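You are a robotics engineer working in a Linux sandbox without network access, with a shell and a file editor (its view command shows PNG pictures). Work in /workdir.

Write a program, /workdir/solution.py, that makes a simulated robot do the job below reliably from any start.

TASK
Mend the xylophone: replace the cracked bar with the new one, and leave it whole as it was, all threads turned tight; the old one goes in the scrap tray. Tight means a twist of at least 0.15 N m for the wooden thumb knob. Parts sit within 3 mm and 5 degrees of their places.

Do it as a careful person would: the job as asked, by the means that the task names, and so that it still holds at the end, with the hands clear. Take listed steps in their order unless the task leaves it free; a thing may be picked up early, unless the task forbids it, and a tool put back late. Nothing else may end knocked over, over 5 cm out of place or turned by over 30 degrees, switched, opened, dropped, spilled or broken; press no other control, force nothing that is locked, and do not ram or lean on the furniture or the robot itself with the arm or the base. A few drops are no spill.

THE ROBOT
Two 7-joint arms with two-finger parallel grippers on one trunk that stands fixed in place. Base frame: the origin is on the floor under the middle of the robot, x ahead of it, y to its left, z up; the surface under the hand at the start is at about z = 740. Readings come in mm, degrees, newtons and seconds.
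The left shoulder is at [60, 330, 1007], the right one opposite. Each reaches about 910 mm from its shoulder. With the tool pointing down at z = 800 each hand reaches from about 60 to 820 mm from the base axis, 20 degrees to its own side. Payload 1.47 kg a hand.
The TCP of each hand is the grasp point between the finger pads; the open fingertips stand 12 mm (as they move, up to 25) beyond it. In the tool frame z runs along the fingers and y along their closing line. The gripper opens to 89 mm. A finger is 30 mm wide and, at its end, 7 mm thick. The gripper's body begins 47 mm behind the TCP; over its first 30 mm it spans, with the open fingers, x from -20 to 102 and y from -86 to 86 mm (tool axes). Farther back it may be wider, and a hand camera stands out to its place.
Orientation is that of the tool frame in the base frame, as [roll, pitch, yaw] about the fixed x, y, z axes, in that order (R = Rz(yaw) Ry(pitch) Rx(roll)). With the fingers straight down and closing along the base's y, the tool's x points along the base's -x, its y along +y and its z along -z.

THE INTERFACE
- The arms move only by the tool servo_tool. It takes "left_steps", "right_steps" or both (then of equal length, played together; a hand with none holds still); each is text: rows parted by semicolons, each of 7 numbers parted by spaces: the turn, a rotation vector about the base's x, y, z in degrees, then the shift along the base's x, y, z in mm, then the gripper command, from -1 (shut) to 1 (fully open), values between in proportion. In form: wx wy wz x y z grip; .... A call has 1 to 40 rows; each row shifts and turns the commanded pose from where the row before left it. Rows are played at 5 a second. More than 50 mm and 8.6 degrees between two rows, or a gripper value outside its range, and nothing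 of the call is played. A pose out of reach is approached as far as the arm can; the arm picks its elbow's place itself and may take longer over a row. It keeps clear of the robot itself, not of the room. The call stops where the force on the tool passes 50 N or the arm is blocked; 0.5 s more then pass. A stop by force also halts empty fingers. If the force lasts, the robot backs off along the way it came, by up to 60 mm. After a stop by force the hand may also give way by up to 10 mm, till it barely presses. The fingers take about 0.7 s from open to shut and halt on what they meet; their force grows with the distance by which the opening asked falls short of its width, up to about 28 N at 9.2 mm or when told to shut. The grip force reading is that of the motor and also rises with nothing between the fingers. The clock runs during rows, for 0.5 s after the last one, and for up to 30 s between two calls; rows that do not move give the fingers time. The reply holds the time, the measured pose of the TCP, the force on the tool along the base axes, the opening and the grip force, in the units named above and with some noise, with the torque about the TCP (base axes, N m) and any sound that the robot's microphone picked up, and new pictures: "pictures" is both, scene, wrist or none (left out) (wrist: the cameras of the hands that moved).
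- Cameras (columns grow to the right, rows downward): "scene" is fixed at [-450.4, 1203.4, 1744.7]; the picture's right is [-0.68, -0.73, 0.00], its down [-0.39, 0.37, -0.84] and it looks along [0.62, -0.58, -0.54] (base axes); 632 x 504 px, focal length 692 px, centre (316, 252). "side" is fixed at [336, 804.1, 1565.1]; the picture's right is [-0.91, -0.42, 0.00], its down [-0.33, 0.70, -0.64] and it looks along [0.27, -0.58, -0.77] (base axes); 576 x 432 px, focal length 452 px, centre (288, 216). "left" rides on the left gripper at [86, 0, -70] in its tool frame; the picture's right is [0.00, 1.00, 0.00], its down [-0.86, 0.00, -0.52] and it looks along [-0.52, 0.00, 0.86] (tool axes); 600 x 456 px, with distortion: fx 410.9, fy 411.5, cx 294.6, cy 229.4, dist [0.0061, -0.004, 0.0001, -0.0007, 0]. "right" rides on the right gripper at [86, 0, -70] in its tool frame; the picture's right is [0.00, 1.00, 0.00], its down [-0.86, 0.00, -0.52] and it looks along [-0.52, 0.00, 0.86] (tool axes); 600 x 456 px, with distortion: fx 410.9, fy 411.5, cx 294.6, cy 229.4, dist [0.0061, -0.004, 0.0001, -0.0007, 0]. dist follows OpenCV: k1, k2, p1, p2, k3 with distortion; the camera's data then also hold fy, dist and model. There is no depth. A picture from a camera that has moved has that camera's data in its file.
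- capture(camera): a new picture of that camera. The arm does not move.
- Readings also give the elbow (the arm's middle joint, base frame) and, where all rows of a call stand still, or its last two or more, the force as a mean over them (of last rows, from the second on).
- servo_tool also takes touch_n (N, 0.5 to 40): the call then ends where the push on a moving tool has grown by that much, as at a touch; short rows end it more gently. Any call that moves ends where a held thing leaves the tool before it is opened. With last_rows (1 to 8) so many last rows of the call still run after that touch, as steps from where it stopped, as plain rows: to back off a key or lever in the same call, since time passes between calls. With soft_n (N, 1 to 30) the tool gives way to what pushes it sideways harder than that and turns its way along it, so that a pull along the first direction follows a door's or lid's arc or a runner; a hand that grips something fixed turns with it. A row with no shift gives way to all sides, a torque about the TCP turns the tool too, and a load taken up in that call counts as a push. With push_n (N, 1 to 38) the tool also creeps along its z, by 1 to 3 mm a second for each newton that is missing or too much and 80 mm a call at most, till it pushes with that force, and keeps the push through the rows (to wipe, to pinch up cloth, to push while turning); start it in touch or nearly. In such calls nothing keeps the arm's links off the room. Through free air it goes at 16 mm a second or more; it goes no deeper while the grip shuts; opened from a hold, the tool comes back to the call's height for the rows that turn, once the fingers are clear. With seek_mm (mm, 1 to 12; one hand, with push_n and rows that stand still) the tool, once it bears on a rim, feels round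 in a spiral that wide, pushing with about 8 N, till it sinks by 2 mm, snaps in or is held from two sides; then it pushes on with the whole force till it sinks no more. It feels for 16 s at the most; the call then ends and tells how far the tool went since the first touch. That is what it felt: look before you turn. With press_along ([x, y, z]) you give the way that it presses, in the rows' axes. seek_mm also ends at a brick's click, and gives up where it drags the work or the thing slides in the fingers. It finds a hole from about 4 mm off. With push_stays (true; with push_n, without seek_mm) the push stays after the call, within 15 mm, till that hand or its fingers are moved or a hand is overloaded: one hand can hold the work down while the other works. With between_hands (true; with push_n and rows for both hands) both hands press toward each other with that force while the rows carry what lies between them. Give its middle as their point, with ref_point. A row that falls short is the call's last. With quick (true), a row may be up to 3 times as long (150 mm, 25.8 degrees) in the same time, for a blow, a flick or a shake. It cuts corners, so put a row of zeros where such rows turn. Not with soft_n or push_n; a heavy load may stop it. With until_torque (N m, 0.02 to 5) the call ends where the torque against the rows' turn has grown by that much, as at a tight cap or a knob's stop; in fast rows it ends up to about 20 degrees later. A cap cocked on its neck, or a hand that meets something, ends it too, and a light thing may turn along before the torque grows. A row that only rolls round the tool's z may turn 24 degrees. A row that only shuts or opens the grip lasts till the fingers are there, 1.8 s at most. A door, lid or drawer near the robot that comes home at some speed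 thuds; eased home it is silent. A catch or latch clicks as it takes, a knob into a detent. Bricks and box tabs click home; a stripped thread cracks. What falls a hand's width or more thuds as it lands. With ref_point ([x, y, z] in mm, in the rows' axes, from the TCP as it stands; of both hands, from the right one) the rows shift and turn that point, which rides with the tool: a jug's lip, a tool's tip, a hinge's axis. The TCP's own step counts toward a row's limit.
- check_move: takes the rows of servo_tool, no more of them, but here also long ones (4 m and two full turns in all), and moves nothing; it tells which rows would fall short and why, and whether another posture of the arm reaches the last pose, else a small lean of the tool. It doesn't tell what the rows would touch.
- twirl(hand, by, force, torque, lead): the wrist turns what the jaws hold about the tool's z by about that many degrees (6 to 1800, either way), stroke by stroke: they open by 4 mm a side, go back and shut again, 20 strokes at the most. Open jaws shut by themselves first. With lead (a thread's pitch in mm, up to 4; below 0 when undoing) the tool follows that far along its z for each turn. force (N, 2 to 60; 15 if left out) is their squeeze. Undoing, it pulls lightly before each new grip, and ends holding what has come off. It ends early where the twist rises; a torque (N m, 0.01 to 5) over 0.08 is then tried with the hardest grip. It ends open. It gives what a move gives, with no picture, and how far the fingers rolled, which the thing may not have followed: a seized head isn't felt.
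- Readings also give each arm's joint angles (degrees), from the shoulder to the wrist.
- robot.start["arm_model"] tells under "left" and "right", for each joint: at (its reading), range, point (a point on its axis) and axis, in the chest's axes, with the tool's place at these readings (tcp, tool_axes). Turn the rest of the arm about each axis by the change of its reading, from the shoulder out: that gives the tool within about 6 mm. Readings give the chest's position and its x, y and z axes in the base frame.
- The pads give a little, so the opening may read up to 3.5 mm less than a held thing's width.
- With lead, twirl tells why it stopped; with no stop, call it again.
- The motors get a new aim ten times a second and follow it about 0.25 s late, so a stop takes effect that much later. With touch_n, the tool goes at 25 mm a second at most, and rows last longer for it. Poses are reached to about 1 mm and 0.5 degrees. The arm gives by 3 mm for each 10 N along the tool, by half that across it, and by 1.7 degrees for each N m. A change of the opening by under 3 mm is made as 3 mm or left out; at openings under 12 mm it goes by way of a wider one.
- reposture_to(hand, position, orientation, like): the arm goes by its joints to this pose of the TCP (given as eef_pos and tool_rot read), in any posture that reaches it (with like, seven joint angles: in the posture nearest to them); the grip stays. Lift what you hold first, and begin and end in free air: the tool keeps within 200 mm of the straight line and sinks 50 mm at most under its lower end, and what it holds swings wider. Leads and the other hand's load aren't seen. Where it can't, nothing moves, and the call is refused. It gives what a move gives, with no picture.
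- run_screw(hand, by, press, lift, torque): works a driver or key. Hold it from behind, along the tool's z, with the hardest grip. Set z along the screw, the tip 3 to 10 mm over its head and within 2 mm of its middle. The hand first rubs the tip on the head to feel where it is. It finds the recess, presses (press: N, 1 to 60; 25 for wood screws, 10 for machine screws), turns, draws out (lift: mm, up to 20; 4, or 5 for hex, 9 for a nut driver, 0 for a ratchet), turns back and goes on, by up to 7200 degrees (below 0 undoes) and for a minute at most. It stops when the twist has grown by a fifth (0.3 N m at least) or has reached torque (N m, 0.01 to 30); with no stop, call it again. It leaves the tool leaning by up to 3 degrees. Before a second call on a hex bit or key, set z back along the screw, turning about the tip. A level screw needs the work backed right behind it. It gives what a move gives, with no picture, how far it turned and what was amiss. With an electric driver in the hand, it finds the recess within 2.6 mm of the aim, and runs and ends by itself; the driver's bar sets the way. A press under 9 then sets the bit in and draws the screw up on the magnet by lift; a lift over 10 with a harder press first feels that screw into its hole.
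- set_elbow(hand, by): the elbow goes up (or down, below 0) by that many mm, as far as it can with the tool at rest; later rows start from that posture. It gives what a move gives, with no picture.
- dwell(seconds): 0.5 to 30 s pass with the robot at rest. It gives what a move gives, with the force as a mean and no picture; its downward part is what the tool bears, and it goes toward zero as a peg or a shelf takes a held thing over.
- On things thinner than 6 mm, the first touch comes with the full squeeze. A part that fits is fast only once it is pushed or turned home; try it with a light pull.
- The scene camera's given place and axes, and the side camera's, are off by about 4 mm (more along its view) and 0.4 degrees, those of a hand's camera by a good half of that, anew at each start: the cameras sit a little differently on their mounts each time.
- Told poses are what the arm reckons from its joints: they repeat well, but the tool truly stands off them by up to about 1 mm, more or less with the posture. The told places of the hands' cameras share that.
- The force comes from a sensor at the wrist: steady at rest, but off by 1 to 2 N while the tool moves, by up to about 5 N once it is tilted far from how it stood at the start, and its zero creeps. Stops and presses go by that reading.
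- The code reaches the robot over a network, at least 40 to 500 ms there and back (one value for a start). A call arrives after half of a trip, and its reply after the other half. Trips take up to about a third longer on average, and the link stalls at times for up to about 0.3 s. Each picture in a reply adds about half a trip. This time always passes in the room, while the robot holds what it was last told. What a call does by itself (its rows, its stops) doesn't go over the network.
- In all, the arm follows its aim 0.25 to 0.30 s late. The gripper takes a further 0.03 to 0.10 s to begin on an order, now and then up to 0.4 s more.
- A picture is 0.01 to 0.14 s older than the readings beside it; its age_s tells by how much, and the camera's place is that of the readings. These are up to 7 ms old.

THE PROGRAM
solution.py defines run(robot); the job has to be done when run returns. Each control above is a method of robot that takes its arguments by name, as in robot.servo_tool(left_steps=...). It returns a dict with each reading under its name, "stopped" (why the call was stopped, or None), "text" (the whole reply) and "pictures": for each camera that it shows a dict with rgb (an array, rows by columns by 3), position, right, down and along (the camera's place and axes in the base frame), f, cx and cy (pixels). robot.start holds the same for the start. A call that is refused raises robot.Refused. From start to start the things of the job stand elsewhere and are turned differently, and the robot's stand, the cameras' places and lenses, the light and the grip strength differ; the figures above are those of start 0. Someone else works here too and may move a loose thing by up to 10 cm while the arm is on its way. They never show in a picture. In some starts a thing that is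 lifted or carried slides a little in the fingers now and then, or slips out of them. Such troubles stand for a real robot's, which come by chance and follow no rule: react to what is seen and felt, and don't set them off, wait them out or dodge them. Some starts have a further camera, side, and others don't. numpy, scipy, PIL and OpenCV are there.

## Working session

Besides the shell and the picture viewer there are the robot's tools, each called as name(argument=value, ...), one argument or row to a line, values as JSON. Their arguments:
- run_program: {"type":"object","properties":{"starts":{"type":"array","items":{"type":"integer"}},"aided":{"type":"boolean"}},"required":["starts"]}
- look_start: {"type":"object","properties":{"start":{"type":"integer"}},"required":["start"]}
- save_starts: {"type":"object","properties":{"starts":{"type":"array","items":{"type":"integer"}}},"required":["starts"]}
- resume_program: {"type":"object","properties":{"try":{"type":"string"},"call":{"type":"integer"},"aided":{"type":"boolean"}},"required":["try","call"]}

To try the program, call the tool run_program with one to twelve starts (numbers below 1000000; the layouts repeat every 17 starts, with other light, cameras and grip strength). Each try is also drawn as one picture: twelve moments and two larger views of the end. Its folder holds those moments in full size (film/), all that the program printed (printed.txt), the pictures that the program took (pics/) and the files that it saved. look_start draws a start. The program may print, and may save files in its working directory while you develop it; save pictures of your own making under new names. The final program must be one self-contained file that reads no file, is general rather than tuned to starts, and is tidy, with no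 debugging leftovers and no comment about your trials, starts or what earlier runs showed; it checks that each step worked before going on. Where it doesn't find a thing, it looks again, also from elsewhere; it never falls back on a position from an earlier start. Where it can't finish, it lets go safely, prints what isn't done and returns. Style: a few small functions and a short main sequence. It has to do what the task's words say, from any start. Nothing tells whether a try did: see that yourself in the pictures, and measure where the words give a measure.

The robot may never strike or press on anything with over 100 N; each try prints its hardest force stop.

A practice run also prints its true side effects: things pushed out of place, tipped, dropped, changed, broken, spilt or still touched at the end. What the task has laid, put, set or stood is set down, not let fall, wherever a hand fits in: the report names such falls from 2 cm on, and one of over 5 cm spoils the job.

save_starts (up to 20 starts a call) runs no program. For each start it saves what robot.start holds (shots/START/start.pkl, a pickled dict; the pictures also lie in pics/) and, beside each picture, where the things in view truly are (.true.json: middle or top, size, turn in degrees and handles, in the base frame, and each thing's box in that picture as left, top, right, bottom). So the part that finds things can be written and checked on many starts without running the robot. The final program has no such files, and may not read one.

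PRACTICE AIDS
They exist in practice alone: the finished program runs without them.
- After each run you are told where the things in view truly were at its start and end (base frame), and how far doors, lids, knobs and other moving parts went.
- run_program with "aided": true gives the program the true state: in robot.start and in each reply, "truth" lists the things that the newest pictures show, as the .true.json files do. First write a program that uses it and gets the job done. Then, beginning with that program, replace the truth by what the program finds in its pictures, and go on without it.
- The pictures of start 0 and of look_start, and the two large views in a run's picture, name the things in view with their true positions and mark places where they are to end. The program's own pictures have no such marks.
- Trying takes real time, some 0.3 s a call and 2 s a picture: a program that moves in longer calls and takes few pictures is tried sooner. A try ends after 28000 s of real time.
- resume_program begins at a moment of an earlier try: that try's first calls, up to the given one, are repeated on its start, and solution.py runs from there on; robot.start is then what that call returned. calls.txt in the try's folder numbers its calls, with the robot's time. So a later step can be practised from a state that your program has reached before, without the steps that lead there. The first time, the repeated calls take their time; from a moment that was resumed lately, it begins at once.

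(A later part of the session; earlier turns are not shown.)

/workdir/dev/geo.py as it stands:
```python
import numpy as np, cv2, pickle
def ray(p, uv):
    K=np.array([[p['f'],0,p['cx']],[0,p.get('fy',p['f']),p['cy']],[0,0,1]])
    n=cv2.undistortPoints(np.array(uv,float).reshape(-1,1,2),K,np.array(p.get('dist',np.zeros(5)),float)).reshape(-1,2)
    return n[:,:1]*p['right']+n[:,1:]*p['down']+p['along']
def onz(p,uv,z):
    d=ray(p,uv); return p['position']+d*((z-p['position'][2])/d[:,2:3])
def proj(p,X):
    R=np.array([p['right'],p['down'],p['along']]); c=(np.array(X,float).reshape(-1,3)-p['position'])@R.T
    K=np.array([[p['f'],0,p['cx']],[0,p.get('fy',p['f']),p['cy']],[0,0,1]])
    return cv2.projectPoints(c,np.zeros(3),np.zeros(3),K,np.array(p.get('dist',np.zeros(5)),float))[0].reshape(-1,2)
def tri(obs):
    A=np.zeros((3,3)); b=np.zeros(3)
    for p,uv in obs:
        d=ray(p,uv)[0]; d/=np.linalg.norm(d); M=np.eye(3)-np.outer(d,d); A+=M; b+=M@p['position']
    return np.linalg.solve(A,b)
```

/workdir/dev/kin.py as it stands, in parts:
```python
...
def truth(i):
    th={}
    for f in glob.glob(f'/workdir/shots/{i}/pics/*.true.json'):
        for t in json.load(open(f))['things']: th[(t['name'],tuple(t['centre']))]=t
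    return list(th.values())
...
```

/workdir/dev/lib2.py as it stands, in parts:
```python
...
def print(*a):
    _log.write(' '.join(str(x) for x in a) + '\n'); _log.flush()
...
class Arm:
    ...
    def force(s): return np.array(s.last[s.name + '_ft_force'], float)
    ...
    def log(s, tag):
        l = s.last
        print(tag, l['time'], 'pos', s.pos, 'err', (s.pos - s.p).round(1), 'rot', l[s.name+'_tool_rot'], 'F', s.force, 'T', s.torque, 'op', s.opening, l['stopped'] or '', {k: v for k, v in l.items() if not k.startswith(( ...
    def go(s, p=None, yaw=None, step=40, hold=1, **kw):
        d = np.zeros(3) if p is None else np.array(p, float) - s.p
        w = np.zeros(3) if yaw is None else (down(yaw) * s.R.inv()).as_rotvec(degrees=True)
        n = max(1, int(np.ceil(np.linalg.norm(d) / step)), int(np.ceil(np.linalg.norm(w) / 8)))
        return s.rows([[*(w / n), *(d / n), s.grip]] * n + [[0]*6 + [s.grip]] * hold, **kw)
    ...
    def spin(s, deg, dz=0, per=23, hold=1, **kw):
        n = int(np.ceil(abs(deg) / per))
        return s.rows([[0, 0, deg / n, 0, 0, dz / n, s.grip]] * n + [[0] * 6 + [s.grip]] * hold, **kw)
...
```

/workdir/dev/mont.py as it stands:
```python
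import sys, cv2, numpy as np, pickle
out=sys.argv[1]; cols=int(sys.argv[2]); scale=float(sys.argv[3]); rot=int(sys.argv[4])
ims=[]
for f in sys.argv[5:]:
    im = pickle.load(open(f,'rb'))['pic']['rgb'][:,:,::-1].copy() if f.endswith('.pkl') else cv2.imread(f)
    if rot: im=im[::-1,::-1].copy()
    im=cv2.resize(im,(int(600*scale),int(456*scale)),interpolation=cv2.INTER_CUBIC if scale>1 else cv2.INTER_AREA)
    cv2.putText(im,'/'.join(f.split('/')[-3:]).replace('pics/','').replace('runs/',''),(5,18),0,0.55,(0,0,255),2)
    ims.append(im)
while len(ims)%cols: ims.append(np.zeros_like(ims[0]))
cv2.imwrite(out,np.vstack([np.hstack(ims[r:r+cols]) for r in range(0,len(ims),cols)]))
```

```bash
cd /workdir; cat dev/e9.py; ls dev/*.py; cat dev/e7.py 2>/dev/null | head -150
```

```text
def sync(A): A.p, A.R = A.pos, A.rot
def look(A, tag):
    r = A.robot.capture(camera='left')
    pickle.dump({'pic': r['pictures']['left'], 'pos': A.pos, 'rot': A.rot.as_matrix(), 'truth': r.get('truth'), 'opening': A.opening}, open(tag + '.pkl', 'wb'))
    t = [t for t in r['truth'] if t['name'] == 'new bar']
    if not t:
        t = [t for t in A.robot.capture(camera='scene')['truth'] if t['name'] == 'new bar']
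    if not t:
        print('BAR', tag, 'unseen'); return None
    t = t[0]
    print('BAR', tag, t['centre'], t['yaw'], t['tilt'], 'inhand', A.rot.inv().apply(np.array(t['centre']) - A.pos).round(1), 'op', A.opening, 'gf', A.last['left_grasp_force'])
    return t
def run(robot):
    L = Arm(robot, 'left'); R = Arm(robot, 'right')
    T = {t['name']: t for t in robot.start['truth']}
    c = np.array(T['toy xylophone']['centre']); t = T['new bar']
    print('BAR start', t['centre'], t['yaw'])
    R.go([350, -400, 1000])
    L.spin(-180 * np.sign(L.last['left_joint angles'][6]), per=8)
    for k in range(2):
        for j in range(3):
            yaw = (t['yaw'] + 180) % 180 - 90
            sync(L); L.go([*t['centre'][:2], 850], yaw); L.jaw(55)
            u = look(L, f'hover{k}{j}') or t
            same = np.hypot(*(np.array(u['centre']) - t['centre'])[:2]) < 2
            t = u
            if same: break
        sync(L); L.go([*t['centre'][:2], t['centre'][2] + 20], step=20, touch_n=6); look(L, f'at{k}'); L.jaw(0); look(L, f'grip{k}')
        home = L.pos
        L.go([*home[:2], 850]); look(L, f'up{k}')
        if L.opening > 20: L.go([c[0] - 30, c[1] - 54, 850], 0); look(L, f'over{k}')
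        if L.opening > 20: L.go([*home[:2], 850], yaw); look(L, f'back{k}')
        if L.opening > 20: L.go(home + [0, 0, 8]); L.go(home - [0, 0, 8], step=2, touch_n=3); look(L, f'down{k}')
        L.jaw(55); sync(L); L.go([*L.pos[:2], 900])
        t = look(L, f'after{k}') or t
dev/e1.py
dev/e2.py
dev/e3.py
dev/e4.py
dev/e5.py
dev/e6.py
dev/e7.py
dev/e8.py
dev/e9.py
dev/geo.py
dev/kin.py
dev/lib.py
dev/lib2.py
dev/mont.py
def sync(A): A.p, A.R = A.pos, A.rot
def run(robot):
    L = Arm(robot, 'left', -1)
    L.up(12); sync(L); L.go([600.3, 200.5, 826], 135)
    L.go([600.3, 200.5, 810], touch_n=3, step=2, hold=0, tag='touch'); tr(robot)
    L.up(-2, hold=2, tag='press')
    for k in range(12):
        if k < 7: L.spin(-270, -0.75, tag='do', hold=2)
        else:
            L.spin(-240, -0.67, per=6, hold=0, tag='slow', until_torque=0.08)
        tr(robot)
        if L.last['stopped']: break
        L.jaw(35); L.spin(270 if k < 7 else 240); sync(L); L.go([600.3, 200.5, max(809.5, 816.5 - 0.75 * (k + 1))]); L.jaw(0)
    for i in range(30):
        L.spin(-2, hold=2, tag='step')
        if abs(L.torque[2]) > 0.6: break
    tr(robot)
    L.jaw(35); L.up(30); sync(L)
    L.go([602.6, 146.3, 840], 0); sync(L); L.go([602.6, 146.3, 810]); L.jaw(0)
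    for i in range(10):
        L.spin(-2, hold=2, tag='blue')
        if abs(L.torque[2]) > 0.3: break
    tr(robot, 146)
    L.jaw(35); L.up(30)
```

```bash
cd /workdir; python3 dev/mont.py dev/a.jpg 3 0.85 1 runs/005_start3/{l0,l1,l2,l3,n0,r0}.pkl runs/007_start0/{parked,studs1,newover1}.pkl; python3 - <<'E'
import pickle
s=pickle.load(open('shots/3/start.pkl','rb'))
print(s.keys()); print({k:(v if k!='rgb' else v.shape) for k,v in s['pictures']['left'].items()}); print({k:(v if k!='rgb' else v.shape) for k,v in s['pictures']['scene'].items()})
d=pickle.load(open('runs/005_start3/l1.pkl','rb'))
for t in d['truth']: print(t)
E
```

```text
dict_keys(['stopped', 'text', 'time', 'left_eef_pos', 'left_tool_rot', 'left_ft_force', 'left_torque', 'left_opening', 'left_grasp_force', 'left_joint angles', 'left_elbow', 'right_eef_pos', 'right_tool_rot', 'right_ft_force', 'right_torque', 'right_opening', 'right_grasp_force', 'right_joint angles', 'right_elbow', 'chest position', 'chest axes', 'pictures', 'arm_model'])
{'position': array([ 332. ,  199. , 1147.8]), 'right': array([-5.e-04,  1.e+00,  7.e-04]), 'down': array([0.856 , 0.    , 0.5171]), 'along': array([ 0.5171,  0.0009, -0.856 ]), 'f': 410.9, 'cx': 294.6, 'cy': 229.4, 'fy': 411.5, 'dist': array([ 0.0061, -0.004 ,  0.0001, -0.0007,  0.    ]), 'model': 'radial', 'age_s': 0.03, 'rgb': (456, 600, 3)}
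{'position': array([ 382.3, -672.4, 1431.9]), 'right': array([ 0.9661, -0.2581,  0.    ]), 'down': array([-0.1709, -0.6396, -0.7495]), 'along': array([ 0.1934,  0.7241, -0.662 ]), 'f': 547.0, 'cx': 316.0, 'cy': 252.0, 'age_s': 0.024, 'rgb': (504, 632, 3)}
{'name': 'toy xylophone', 'centre': [638.0, 117.0, 765.0], 'size': [290.0, 135.0, 50.0], 'yaw': -98.0, 'tilt': 0, 'foot_top_z': [740.0, 790.0]}
{'name': 'red bar', 'centre': [652.0, 224.0, 776.0], 'size': [34.0, 172.0, 12.0], 'yaw': -98.0, 'tilt': 0, 'foot_top_z': [770.0, 782.0]}
{'name': 'orange bar', 'centre': [645.0, 171.0, 776.0], 'size': [34.0, 161.0, 12.0], 'yaw': -98.0, 'tilt': 0, 'foot_top_z': [770.0, 782.0]}
{'name': 'yellow bar', 'centre': [638.0, 117.0, 776.0], 'size': [34.0, 150.0, 12.0], 'yaw': -98.0, 'tilt': 0, 'foot_top_z': [770.0, 782.0]}
{'name': 'new bar', 'centre': [640.0, 405.0, 758.0], 'size': [34.0, 139.0, 12.0], 'yaw': -94.0, 'tilt': 0, 'foot_top_z': [752.0, 764.0]}
{'name': 'blue bar', 'centre': [623.0, 10.0, 776.0], 'size': [34.0, 128.0, 12.0], 'yaw': -98.0, 'tilt': 0, 'foot_top_z': [770.0, 782.0]}
{'name': 'wooden thumb knob', 'centre': [603.0, 231.0, 790.0], 'size': [25.0, 25.0, 17.0], 'yaw': -98.0, 'tilt': 0, 'foot_top_z': [782.0, 799.0]}
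{'name': 'wooden thumb knob', 'centre': [701.0, 217.0, 790.0], 'size': [25.0, 25.0, 17.0], 'yaw': -98.0, 'tilt': 0, 'foot_top_z': [782.0, 799.0]}
{'name': 'wooden thumb knob', 'centre': [599.0, 177.0, 790.0], 'size': [25.0, 25.0, 17.0], 'yaw': -98.0, 'tilt': 0, 'foot_top_z': [782.0, 799.0]}
{'name': 'wooden thumb knob', 'centre': [691.0, 164.0, 790.0], 'size': [25.0, 25.0, 17.0], 'yaw': -98.0, 'tilt': 0, 'foot_top_z': [782.0, 799.0]}
{'name': 'wooden thumb knob', 'centre': [594.0, 123.0, 790.0], 'size': [25.0, 25.0, 17.0], 'yaw': -98.0, 'tilt': 0, 'foot_top_z': [782.0, 799.0]}
{'name': 'wooden thumb knob', 'centre': [681.0, 111.0, 790.0], 'size': [25.0, 25.0, 17.0], 'yaw': -98.0, 'tilt': 0, 'foot_top_z': [782.0, 799.0]}
{'name': 'wooden thumb knob', 'centre': [590.0, 69.0, 790.0], 'size': [25.0, 25.0, 17.0], 'yaw': -98.0, 'tilt': 0, 'foot_top_z': [782.0, 799.0]}
{'name': 'wooden thumb knob', 'centre': [670.0, 58.0, 790.0], 'size': [25.0, 25.0, 17.0], 'yaw': -98.0, 'tilt': 0, 'foot_top_z': [782.0, 799.0]}
{'name': 'wooden thumb knob', 'centre': [586.0, 15.0, 790.0], 'size': [25.0, 25.0, 17.0], 'yaw': -98.0, 'tilt': 0, 'foot_top_z': [782.0, 799.0]}
{'name': 'wooden thumb knob', 'centre': [660.0, 5.0, 790.0], 'size': [25.0, 25.0, 17.0], 'yaw': -98.0, 'tilt': 0, 'foot_top_z': [782.0, 799.0]}
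```

View /workdir/dev/a.jpg

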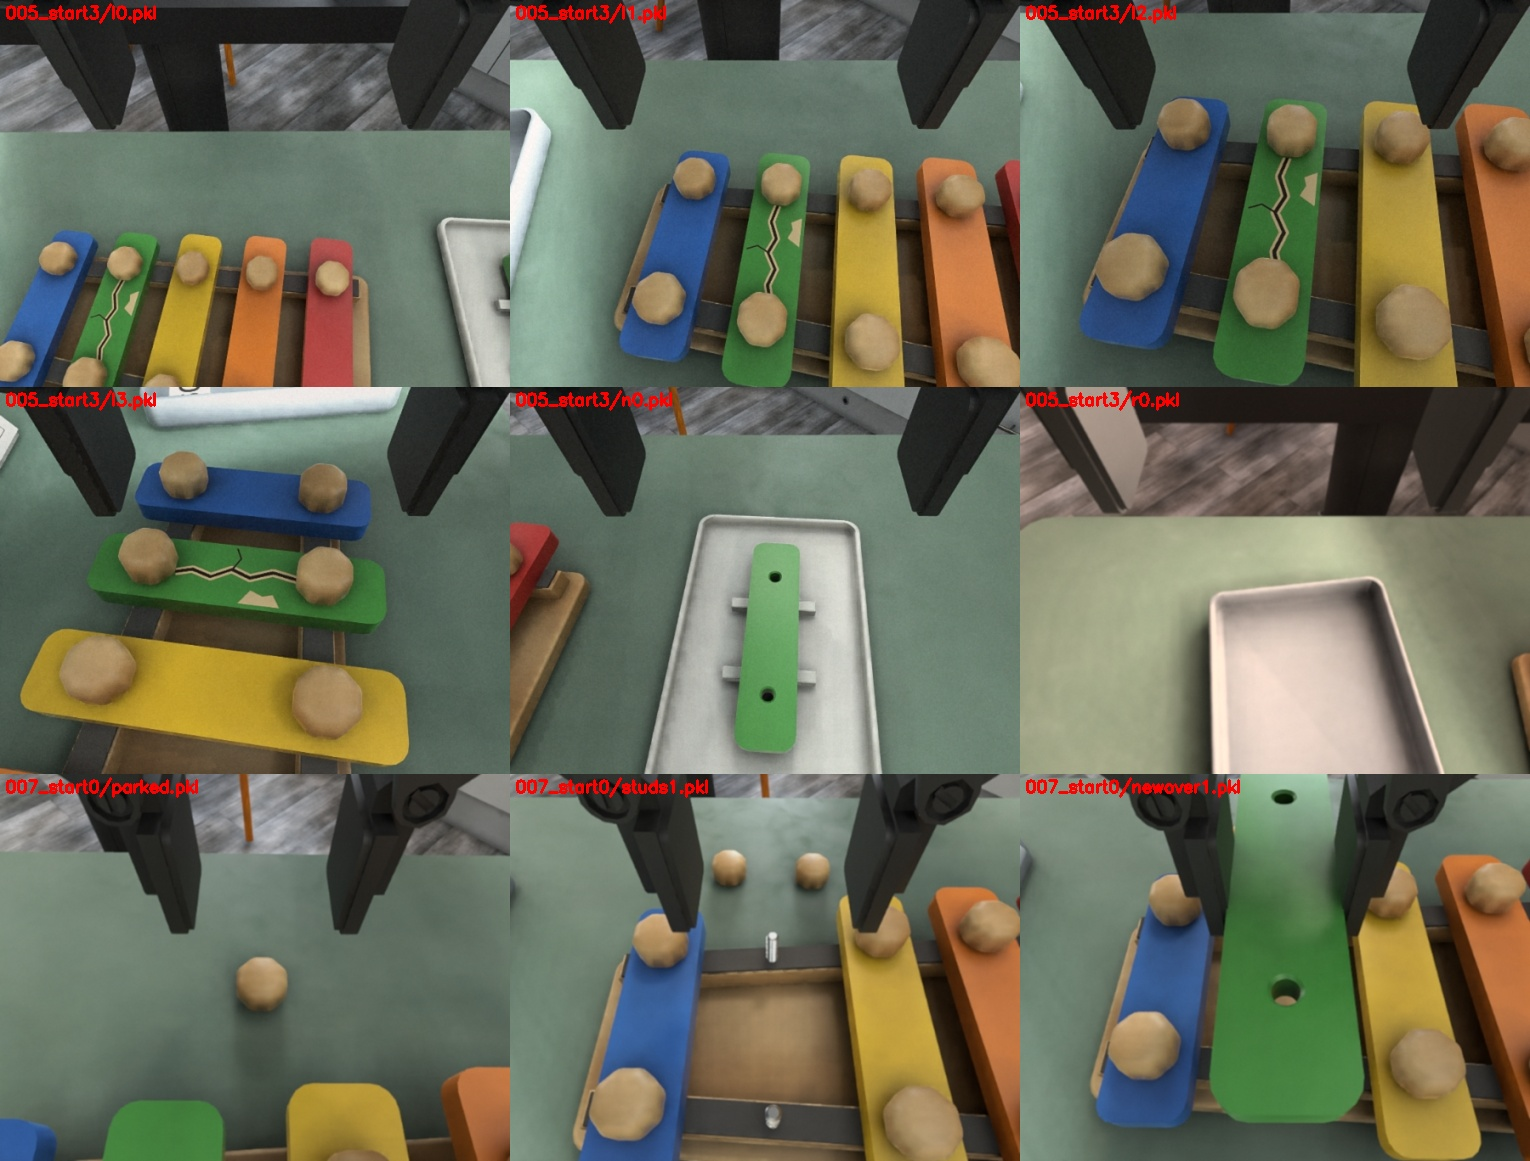

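View /workdir/start0/pics/000_side.png

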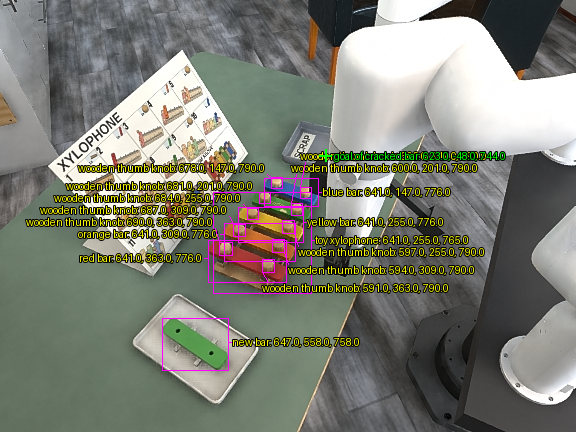

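```bash
cd /workdir; ls runs/002_start0 runs/002_start0/pics runs/003_start0 runs/004_start0 | head -80; python3 - <<'E'
import pickle,cv2,numpy as np
import sys; sys.path.insert(0,'dev')
from geo import *
from kin import truth
# rectify the card from the start pictures of several layouts
out=[]
for i in range(17):
    s=pickle.load(open(f'shots/{i}/start.pkl','rb'))
    c=[t for t in truth(i) if 'xylo' in t['name']][0]
    for cam,p in s['pictures'].items():
        a=np.radians(c['yaw']+90); u=np.array([np.cos(a),np.sin(a),0]); v=np.array([-u[1],u[0],0])
        o=np.array([*c['centre'][:2],740])+168*u
        up=152*u+[0,0,265]
        A,B=np.meshgrid(np.linspace(260,-260,520),np.linspace(1.05,0,330))
        X=o+A[...,None]*v+B[...,None]*up
        uv=proj(p,X.reshape(-1,3)).reshape(330,520,2).astype(np.float32)
        ok=(uv[...,0]>0)&(uv[...,0]<p['rgb'].shape[1])&(uv[...,1]>0)&(uv[...,1]<p['rgb'].shape[0])
        area=cv2.contourArea(np.array([uv[0,0],uv[0,-1],uv[-1,-1],uv[-1,0]]))
        if ok.mean()>0.6 and ((X[165,260]-p['position'])@p['along'])>0: out.append((area*ok.mean(),i,cam,cv2.remap(p['rgb'],uv[...,0],uv[...,1],cv2.INTER_CUBIC)))
out.sort(key=lambda t:-t[0]); print([(int(o[0]),o[1],o[2]) for o in out[:9]])
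ims=[o[3][:,:,::-1] for o in out[:9]]
cv2.imwrite('dev/a.jpg',np.vstack([np.hstack(ims[k:k+3]) for k in (0,3,6)]))
E
```

```text
runs/002_start0:
calls.txt
card.pkl
card1.pkl
card2.pkl
film
film.png
new1.pkl
new2.pkl
pics
printed.txt
side1.pkl
solution.py
top1.pkl
top2.pkl
top3.pkl

runs/002_start0/pics:
000_left.json
000_left.png
000_right.json
000_right.png
000_scene.json
000_scene.png
000_side.json
000_side.png
002_left.json
002_left.png
004_left.json
004_left.png
007_left.json
007_left.png
010_left.json
010_left.png
012_left.json
012_left.png
015_left.json
015_left.png
017_left.json
017_left.png
021_left.json
021_left.png
023_left.json
023_left.png

runs/003_start0:
above.pkl
at.pkl
at_side.pkl
calls.txt
film
film.png
pics
printed.txt
solution.py
tw0.pkl
tw1.pkl
tw2.pkl
tw3.pkl
tw4.pkl
tw5.pkl

runs/004_start0:
calls.txt
film
film.png
lift1.pkl
lift2.pkl
lift3.pkl
pics
printed.txt
side.pkl
solution.py
tw0.pkl
tw1.pkl
[(54102, 11, 'scene'), (50972, 9, 'scene'), (43954, 4, 'scene'), (43633, 5, 'side'), (42973, 14, 'scene'), (40420, 6, 'scene'), (40313, 7, 'scene'), (40043, 2, 'side'), (39929, 2, 'scene')]
```

View /workdir/dev/a.jpg

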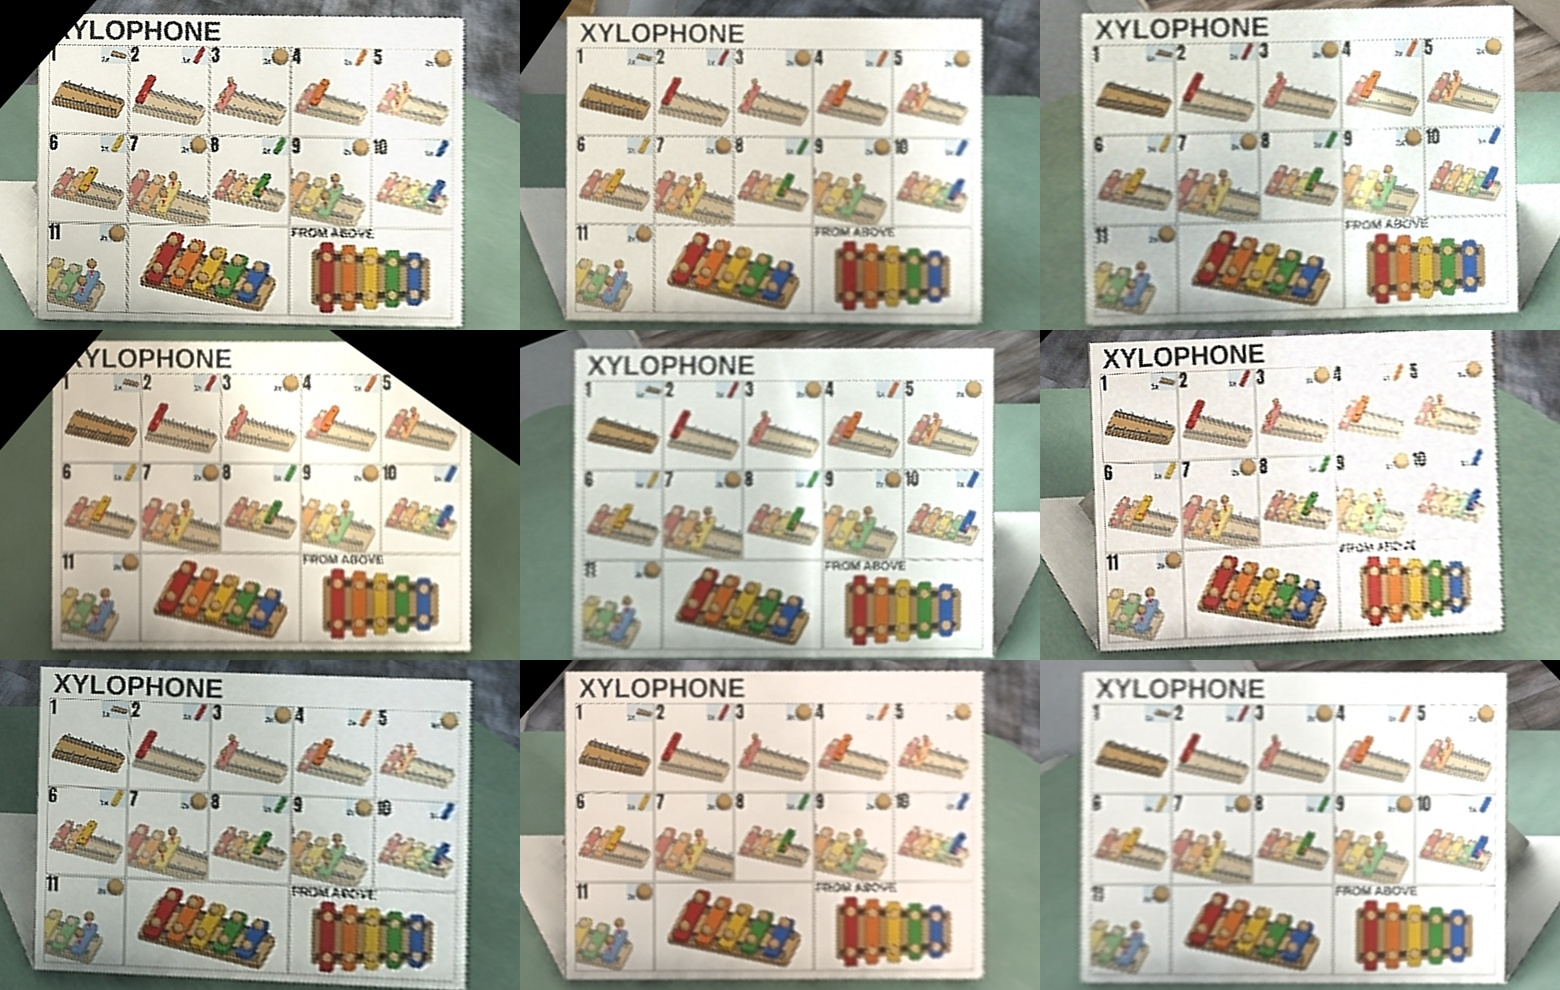

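```bash
cd /workdir; cat > dev/e10.py <<'E'
def sync(A): A.p, A.R = A.pos, A.rot
def knob(robot):
    r = robot.capture(camera='side')
    t = [(t['centre'], t['yaw'], t['tilt']) for t in r['truth'] if ('knob' in t['name'] and abs(t['centre'][1]-201)<25 and t['centre'][0] < 640) or 'xylo' in t['name']]
    print('   KNOB', t)
def run(robot):
    L = Arm(robot, 'left', -1)
    for off in ([0, 0], [1.2, 0], [2, 0], [3, 0], [0, -2], [-2.2, 2.2], [-4.5, 0]):
        print('==== OFFSET', off)
        L.up(12); sync(L); L.go([600.3 + off[0], 200.5 + off[1], 826], 135); knob(robot)
        L.go([600.3 + off[0], 200.5 + off[1], 810], touch_n=3, step=2, hold=0, tag='touch'); knob(robot)
        L.up(-2, hold=2, tag='press')
        L.spin(-270, -0.75, tag='do', hold=2); knob(robot)
        L.up(5, hold=3, tag='PULL'); L.up(-3.5, hold=1)
        L.spin(270, 0.75, tag='undo', hold=2)
        L.spin(20, 0.1, tag='undo', hold=2)
        L.up(3, hold=3, tag='FREE?'); knob(robot)
        if L.force[2] < -2.5: break
E
cat dev/lib2.py dev/e10.py > solution.py; python3 dev/kin.py | tail -36 | grep near; tail -5 runs/006_start0/calls.txt | cut -c1-200; sed -n 100,106p runs/006_start0/calls.txt | cut -c1-250
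```

```text
0 near (555, 757) far (634, 817) bar (595, 787) new (629, 1064) scrap~ (684, 636)
1 near (651, 675) far (724, 745) bar (687, 710) new (609, 923) scrap~ (821, 615)
2 near (629, 578) far (696, 650) bar (662, 614) new (542, 837) scrap~ (823, 536)
3 near (591, 663) far (668, 723) bar (629, 693) new (584, 936) scrap~ (767, 585)
4 near (542, 609) far (613, 673) bar (577, 641) new (522, 902) scrap~ (721, 519)
5 near (604, 666) far (677, 733) bar (641, 699) new (574, 924) scrap~ (772, 587)
6 near (622, 714) far (697, 781) bar (659, 747) new (623, 991) scrap~ (776, 630)
7 near (639, 627) far (708, 698) bar (673, 662) new (551, 861) scrap~ (821, 575)
8 near (555, 757) far (634, 817) bar (595, 787) new (598, 1038) scrap~ (684, 636)
9 near (604, 666) far (677, 733) bar (641, 699) new (581, 940) scrap~ (772, 587)
10 near (651, 675) far (724, 745) bar (687, 710) new (620, 941) scrap~ (821, 615)
11 near (531, 560) far (599, 625) bar (565, 592) new (467, 837) scrap~ (724, 476)
12 near (556, 659) far (630, 723) bar (593, 691) new (559, 942) scrap~ (721, 563)
13 near (642, 764) far (719, 830) bar (681, 797) new (664, 1030) scrap~ (782, 674)
14 near (531, 560) far (599, 625) bar (565, 592) new (473, 852) scrap~ (724, 476)
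15 near (639, 627) far (708, 698) bar (673, 662) new (566, 877) scrap~ (821, 575)
16 near (604, 666) far (677, 733) bar (641, 699) new (565, 923) scrap~ (772, 587)
99 174.3 s capture
100 176.1 s servo_tool
101 177.6 s servo_tool
102 179.2 s servo_tool
103 179.6 s capture
100 176.1 s servo_tool
101 177.6 s servo_tool
102 179.2 s servo_tool
103 179.6 s capture
```

resume_program(
  try="006_start0",
  call=103,
  aided=true,
)

```text
start 0: the program ran to its end; ended at 341 s after 98 calls; force stops 0; side effects: wj green bar knob0 is still touched; picture: runs/011_start0/film.png
truly, at the start (base frame, mm): toy xylophone middle [641.0, 255.0, 765.0], turned -90.0 degrees; red bar middle [641.0, 363.0, 776.0], turned -90.0 degrees; orange bar middle [641.0, 309.0, 776.0], turned -90.0 degrees; yellow bar middle [641.0, 255.0, 776.0], turned -90.0 degrees; new bar middle [647.0, 558.0, 758.0], turned -98.0 degrees; blue bar middle [641.0, 147.0, 776.0], turned -90.0 degrees; wooden thumb knob middle [591.0, 363.0, 790.0], turned -90.0 degrees; wooden thumb knob middle [690.0, 363.0, 790.0], turned -90.0 degrees; wooden thumb knob middle [594.0, 309.0, 790.0], turned -90.0 degrees; wooden thumb knob middle [687.0, 309.0, 790.0], turned -90.0 degrees; wooden thumb knob middle [597.0, 255.0, 790.0], turned -90.0 degrees; wooden thumb knob middle [684.0, 255.0, 790.0], turned -90.0 degrees; wooden thumb knob middle [600.0, 201.0, 790.0], turned -90.0 degrees; wooden thumb knob middle [681.0, 201.0, 790.0], turned -90.0 degrees; wooden thumb knob middle [603.0, 147.0, 790.0], turned -90.0 degrees; wooden thumb knob middle [678.0, 147.0, 790.0], turned -90.0 degrees
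truly, at the end (base frame, mm): toy xylophone middle [641.0, 251.0, 765.0], turned -90.0 degrees; red bar middle [641.0, 359.0, 776.0], turned -90.0 degrees; orange bar middle [641.0, 305.0, 776.0], turned -90.0 degrees; yellow bar middle [641.0, 251.0, 776.0], turned -90.0 degrees; new bar middle [647.0, 558.0, 758.0], turned -98.0 degrees; blue bar middle [641.0, 143.0, 776.0], turned -90.0 degrees; wooden thumb knob middle [591.0, 359.0, 790.0], turned -90.0 degrees; wooden thumb knob middle [691.0, 359.0, 790.0], turned -90.0 degrees; wooden thumb knob middle [594.0, 305.0, 790.0], turned -90.0 degrees; wooden thumb knob middle [688.0, 305.0, 790.0], turned -90.0 degrees; wooden thumb knob middle [597.0, 251.0, 790.0], turned -90.0 degrees; wooden thumb knob middle [684.0, 251.0, 790.0], turned -90.0 degrees; wooden thumb knob middle [596.0, 199.0, 802.0], turned -165.0 degrees; wooden thumb knob middle [681.0, 197.0, 790.0], turned -90.0 degrees; wooden thumb knob middle [603.0, 143.0, 790.0], turned -90.0 degrees; wooden thumb knob middle [678.0, 143.0, 790.0], turned -90.0 degrees
```

```bash
cd /workdir; cat dev/lg.sh; grep -E "OFFSET|KNOB|touch|press|^do|PULL|FREE" runs/011_start0/log.txt | sed -e 's/rot \[[^]]*\]//' -e 's/  */ /g' | cut -c1-190
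```

```text
#!/bin/bash
sed -E 's/^rows (left|right) //; s/J \[[^]]*\]//; s/stop None \{\}//; s/ +/ /g; s/\x27//g' $1/log.txt
==== OFFSET [0, 0]
 KNOB [([640.0, 254.0, 765.0], -90.0, 0), ([600.0, 201.0, 805.0], 179.0, 0)]
touch 185.3 pos [600.3 200.3 816.8] err [ 0. -0.2 6.8] F [0.3 0.1 0.2] T [-0.03 0. 0. ] op 24.8 stopped in row 6 (left hand): the force on the tool changed by as much as was asked; the comma
 KNOB [([640.0, 254.0, 765.0], -90.0, 0), ([599.0, 201.0, 796.0], 179.0, 0)]
press 187.4 pos [600.3 200.3 816.7] err [0. 0. 1.9] F [-1.7 0.7 3.5] T [0. 0.01 0.01] op 24.8 
do 191.2 pos [600.3 201.3 815.9] err [0. 1. 1.9] F [-2.4 2.7 4.4] T [-0.01 0.01 0.02] op 24.8 
 KNOB [([640.0, 254.0, 765.0], -90.0, 0), ([599.0, 200.0, 796.0], -91.0, 0)]
PULL 193.5 pos [600.1 200.5 817.2] err [-0.2 0.2 -1.8] F [ 0.6 1. -5. ] T [ 0.02 0.09 -0.02] op 24.8 
FREE? 201.9 pos [600.3 200.9 819.2] err [ 0. 0.6 -0.2] F [0.1 0.1 0. ] T [-0.02 0.02 0. ] op 24.8 
 KNOB [([640.0, 254.0, 765.0], -90.0, 0), ([599.0, 200.0, 799.0], -161.0, 0)]
==== OFFSET [1.2, 0]
 KNOB [([640.0, 254.0, 765.0], -90.0, 0), ([601.0, 200.0, 806.0], 179.0, 0)]
touch 208.3 pos [600.8 200.2 817.1] err [-0.7 -0.3 7.1] F [ 0.7 -0.5 -3.7] T [-0.06 0.03 0.01] op 24.8 stopped in row 6 (left hand): the force on the tool changed by as much as was asked; th
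 KNOB [([640.0, 254.0, 765.0], -90.0, 0), ([601.0, 201.0, 799.0], -178.0, 0)]
press 210.5 pos [601.2 200.3 817.1] err [0.4 0.1 2. ] F [-0.1 0.1 0.5] T [-0.03 -0.03 0.01] op 24.8 
do 214.2 pos [601.2 201.5 815.9] err [0.4 1.3 1.5] F [-2.6 1.1 2.5] T [-0.01 0.09 0. ] op 24.8 
 KNOB [([641.0, 254.0, 765.0], -90.0, 0), ([600.0, 200.0, 796.0], -88.0, 0)]
PULL 216.6 pos [602.3 201.4 818.2] err [ 1.5 1.2 -1.1] F [ 0.6 1.5 -5.5] T [0.01 0.08 0. ] op 24.8 
FREE? 224.9 pos [601.3 200.4 821.4] err [0.5 0.2 1.7] F [-0.1 0.2 -0.3] T [-0.04 0. 0. ] op 24.8 
 KNOB [([642.0, 255.0, 765.0], -90.0, 0), ([601.0, 200.0, 801.0], -158.0, 1)]
==== OFFSET [2, 0]
 KNOB [([642.0, 255.0, 765.0], -90.0, 0), ([602.0, 201.0, 805.0], -179.0, 0)]
touch 231.4 pos [602.7 201. 817.1] err [0.4 0.5 7.1] F [-0.4 0.4 0.4] T [0.01 0.01 0. ] op 24.8 stopped in row 6 (left hand): the force on the tool changed by as much as was asked; the comma
 KNOB [([642.0, 255.0, 765.0], -90.0, 0), ([602.0, 201.0, 796.0], -179.0, 0)]
press 233.5 pos [602.7 201. 817.1] err [0. 0. 2.] F [-1.7 0.7 3.2] T [-0.01 0.07 -0.01] op 24.8 
do 237.3 pos [602.4 201.9 815.9] err [-0.3 0.9 1.5] F [-1.8 2.5 4.2] T [0. 0.03 0. ] op 24.8 
 KNOB [([642.0, 255.0, 765.0], -90.0, 0), ([602.0, 201.0, 796.0], -88.0, 0)]
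PULL 239.6 pos [602.5 200.8 816.9] err [-0.2 -0.2 -2.5] F [ 0.4 1.6 -5.2] T [0.02 0.08 0.03] op 24.8 
FREE? 248.0 pos [602.6 200.4 819. ] err [-0.1 -0.6 -0.7] F [-0.3 0.2 -0.2] T [-0.05 -0.04 0.01] op 24.8 
 KNOB [([642.0, 254.0, 765.0], -90.0, 0), ([602.0, 200.0, 799.0], -158.0, 0)]
==== OFFSET [3, 0]
 KNOB [([642.0, 254.0, 765.0], -90.0, 0), ([604.0, 201.0, 806.0], -178.0, 0)]
touch 254.5 pos [604. 201. 816.9] err [0.7 0.5 6.9] F [ 1.2 0.7 -3.4] T [-0.06 -0.03 -0.02] op 24.8 stopped in row 7 (left hand): the force on the tool changed by as much as was asked; the c
 KNOB [([644.0, 254.0, 765.0], -90.0, 0), ([605.0, 199.0, 798.0], -177.0, 0)]
press 256.7 pos [604.2 200.6 817.1] err [ 0.2 -0.4 2.2] F [ 1. -0.8 1.8] T [-0.09 -0.02 0.01] op 24.8 
do 260.4 pos [603.4 200.3 816. ] err [-0.6 -0.7 1.9] F [-1.1 -0.3 3.3] T [-0.05 0. -0.01] op 24.8 
 KNOB [([643.0, 254.0, 765.0], -90.0, 0), ([603.0, 200.0, 796.0], -88.0, 0)]
PULL 262.8 pos [603.5 200.8 818.4] err [-0.5 -0.2 -0.8] F [-0.7 -0.7 -4.5] T [-0.04 0.11 0.02] op 24.8 
FREE? 271.1 pos [604.3 201.1 820.7] err [0.3 0.1 1.2] F [ 0. 0.2 -0.1] T [-0.03 0. 0. ] op 24.8 
 KNOB [([644.0, 254.0, 765.0], -90.0, 0), ([604.0, 201.0, 800.0], -158.0, 0)]
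==== OFFSET [0, -2]
 KNOB [([644.0, 254.0, 765.0], -90.0, 0), ([601.0, 197.0, 806.0], -178.0, 0)]
touch 277.5 pos [601. 197.4 818.9] err [ 0.7 -1.1 8.9] F [-0.3 0.3 0.4] T [-0.03 -0.02 0.01] op 24.8 stopped in row 6 (left hand): the force on the tool changed by as much as was asked; the 
 KNOB [([644.0, 254.0, 765.0], -90.0, 0), ([601.0, 197.0, 799.0], -178.0, 0)]
press 279.7 pos [601.1 197.5 818.9] err [0.1 0.1 2. ] F [-0.2 -0.4 2.8] T [-0.04 -0.01 0. ] op 24.8 
do 283.5 pos [601.6 199.4 816.7] err [0.6 2. 0.6] F [-0.9 3.1 2.8] T [ 0.03 -0.07 0.02] op 24.8 
 KNOB [([642.0, 253.0, 765.0], -90.0, 0), ([601.0, 199.0, 796.0], -94.0, 0)]
PULL 285.8 pos [601.1 197.9 818.9] err [ 0.1 0.5 -2.2] F [ 0.1 1.2 -5. ] T [-0.01 0.07 0.03] op 24.8 
FREE? 294.1 pos [600.7 198.1 821.3] err [-0.3 0.7 -0.2] F [-0.2 0.1 -0.2] T [-0.02 -0.03 0. ] op 24.8 
 KNOB [([641.0, 251.0, 765.0], -90.0, 0), ([601.0, 197.0, 801.0], -164.0, 0)]
==== OFFSET [-2.2, 2.2]
 KNOB [([641.0, 251.0, 765.0], -90.0, 0), ([598.0, 202.0, 806.0], 176.0, 1)]
touch 300.7 pos [598.6 202.7 818.9] err [0.5 0. 8.9] F [0. 0.1 0.3] T [-0.01 0. 0.01] op 24.8 stopped in row 6 (left hand): the force on the tool changed by as much as was asked; the command
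 KNOB [([641.0, 251.0, 765.0], -90.0, 0), ([599.0, 202.0, 799.0], 176.0, 0)]
press 302.9 pos [598.9 202.6 818.9] err [ 0.3 -0.1 2. ] F [-1.4 0.5 3.6] T [-0.03 0.04 0. ] op 24.8 
do 306.6 pos [599.5 202. 818.9] err [ 0.9 -0.7 2.8] F [0.5 1.5 4.3] T [-0.04 -0.04 0.01] op 24.8 
 KNOB [([641.0, 251.0, 765.0], -90.0, 0), ([600.0, 202.0, 798.0], -94.0, 0)]
PULL 308.9 pos [598.3 202.7 820.9] err [-0.3 0. -0.2] F [ 0. 0.3 -0.1] T [-0.04 0. 0.01] op 24.8 
FREE? 317.3 pos [598.4 202.2 821.1] err [-0.2 -0.5 -0.4] F [ 0. 0.3 -0.1] T [-0.04 0. 0.01] op 24.8 
 KNOB [([641.0, 251.0, 765.0], -90.0, 0), ([598.0, 202.0, 801.0], -164.0, 0)]
==== OFFSET [-4.5, 0]
 KNOB [([641.0, 251.0, 765.0], -90.0, 0), ([596.0, 199.0, 806.0], 176.0, 0)]
touch 323.8 pos [595.9 199.9 818.5] err [ 0.1 -0.6 8.5] F [-0.2 0.2 0.3] T [-0.01 0. 0. ] op 24.8 stopped in row 6 (left hand): the force on the tool changed by as much as was asked; the com
 KNOB [([641.0, 251.0, 765.0], -90.0, 0), ([596.0, 199.0, 798.0], 176.0, 0)]
press 325.9 pos [596.3 199.8 818.5] err [ 0.4 -0.1 2. ] F [-1.4 0.5 3.4] T [-0.01 0.01 0. ] op 24.8 
do 329.6 pos [597.2 200.7 818.4] err [1.3 0.8 2.6] F [0.9 1.4 4.8] T [-0.01 -0.04 0.02] op 24.8 
 KNOB [([641.0, 251.0, 765.0], -90.0, 0), ([597.0, 200.0, 798.0], -95.0, 0)]
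PULL 332.0 pos [596.2 199.7 820.3] err [ 0.3 -0.2 -0.5] F [-0.1 0.2 0. ] T [-0.03 -0.01 0. ] op 24.8 
FREE? 340.3 pos [595.7 200.2 821.6] err [-0.2 0.3 0.5] F [ 0. 0.2 -0.1] T [-0.03 0.01 0.01] op 24.8 
 KNOB [([641.0, 251.0, 765.0], -90.0, 0), ([596.0, 199.0, 802.0], -165.0, 0)]
```

```bash
cd /workdir; cat > dev/col.py <<'E'
import pickle,cv2,numpy as np,sys,glob
sys.path.insert(0,'dev')
from geo import *
from kin import truth
rows={}
def samp(p,X):
    uv=proj(p,X)[0]
    if ((np.array(X)-p['position'])@p['along'])<0 or not(3<uv[0]<p['rgb'].shape[1]-3 and 3<uv[1]<p['rgb'].shape[0]-3): return None
    u,v=uv.round().astype(int); return p['rgb'][v-1:v+2,u-1:u+2].reshape(-1,3).mean(0)
def add(p,T):
    for t in T:
        c=np.array(t['centre'],float)
        if 'xylo' in t['name']:
            for n,o in (('table',[-150,0,-25]),('table',[-150,-100,-25]),('table',[-150,100,-25]),('scrap',[-15,-303,-21])):
                s=samp(p,c+o)
                if s is not None: rows.setdefault(n,[]).append(s)
            continue
        c[2]=t['foot_top_z'][1]; s=samp(p,c)
        if s is not None and s.max()>45: rows.setdefault(t['name'],[]).append(s)
for f in glob.glob('runs/005*/*.pkl')+glob.glob('runs/010*/hover*.pkl'):
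    d=pickle.load(open(f,'rb')); add(d['pic'],d['truth'])
for i in range(17):
    s=pickle.load(open(f'shots/{i}/start.pkl','rb'))
    for cam in ('left','right'): add(s['pictures'][cam],truth(i))
import matplotlib; matplotlib.use('Agg'); import matplotlib.pyplot as plt
plt.figure(figsize=(10,9))
for n,v in rows.items():
    v=np.array(v); L=np.log(v+12); a=L[:,0]-L[:,1]; b=L[:,2]-L[:,1]
    print(n,len(v),np.median(v,0).round(),np.median(a).round(2),np.median(b).round(2))
    plt.scatter(a,b,s=8,label=n)
plt.legend(); plt.grid(); plt.savefig('dev/a.png',dpi=80)
E
python3 dev/col.py
```

```text
Traceback (most recent call last):
  File "/workdir/dev/col.py", line 25, in <module>
    import matplotlib; matplotlib.use('Agg'); import matplotlib.pyplot as plt
    ^^^^^^^^^^^^^^^^^
ModuleNotFoundError: No module named 'matplotlib'
```

```bash
cd /workdir; python3 - <<'E'
s=open('dev/col.py').read()
s=s[:s.index('import matplotlib')]+'''
im=np.full((900,900,3),255,np.uint8)
P=lambda a,b:(int(350+a*250),int(350-b*250))
for g in np.arange(-2,2.1,.5):
    cv2.line(im,P(g,-3),P(g,3),(220,220,220)); cv2.line(im,P(-3,g),P(3,g),(220,220,220)); cv2.putText(im,str(g),P(g,0),0,.4,(0,0,0)); cv2.putText(im,str(g),P(0,g),0,.4,(0,0,0))
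C={'red bar':(0,0,255),'orange bar':(0,128,255),'yellow bar':(0,200,200),'new bar':(0,200,0),'blue bar':(255,0,0),'wooden thumb knob':(60,90,140),'table':(0,0,0),'scrap':(255,0,255)}
for n,v in rows.items():
    v=np.array(v); L=np.log(v+12); a=L[:,0]-L[:,1]; b=L[:,2]-L[:,1]
    print(n,len(v),np.median(v,0).round(),np.median(a).round(2),np.median(b).round(2))
    for x,y in zip(a,b): cv2.circle(im,P(x,y),2,C.get(n,(128,128,128)),-1)
cv2.imwrite('dev/a.png',im)
'''
open('dev/col.py','w').write(s)
E
python3 dev/col.py; python3 -c "import cv2,scipy,numpy,sys;print(cv2.__version__,scipy.__version__,numpy.__version__,sys.version)"
```

```text
table 174 [116. 136. 119.] -0.13 -0.12
yellow bar 62 [220. 184.  72.] 0.15 -0.83
blue bar 61 [ 66. 109. 170.] -0.45 0.43
wooden thumb knob 472 [193. 161. 115.] 0.17 -0.3
red bar 28 [188.  87.  82.] 0.74 -0.04
orange bar 48 [220. 140.  75.] 0.45 -0.55
scrap 33 [180. 178. 182.] -0.06 0.02
new bar 46 [ 98. 156.  89.] -0.42 -0.49
4.12.0 1.16.1 2.3.5 3.13.15 (main, Aug  5 2026, 12:25:43) [GCC 15.3.0]
```

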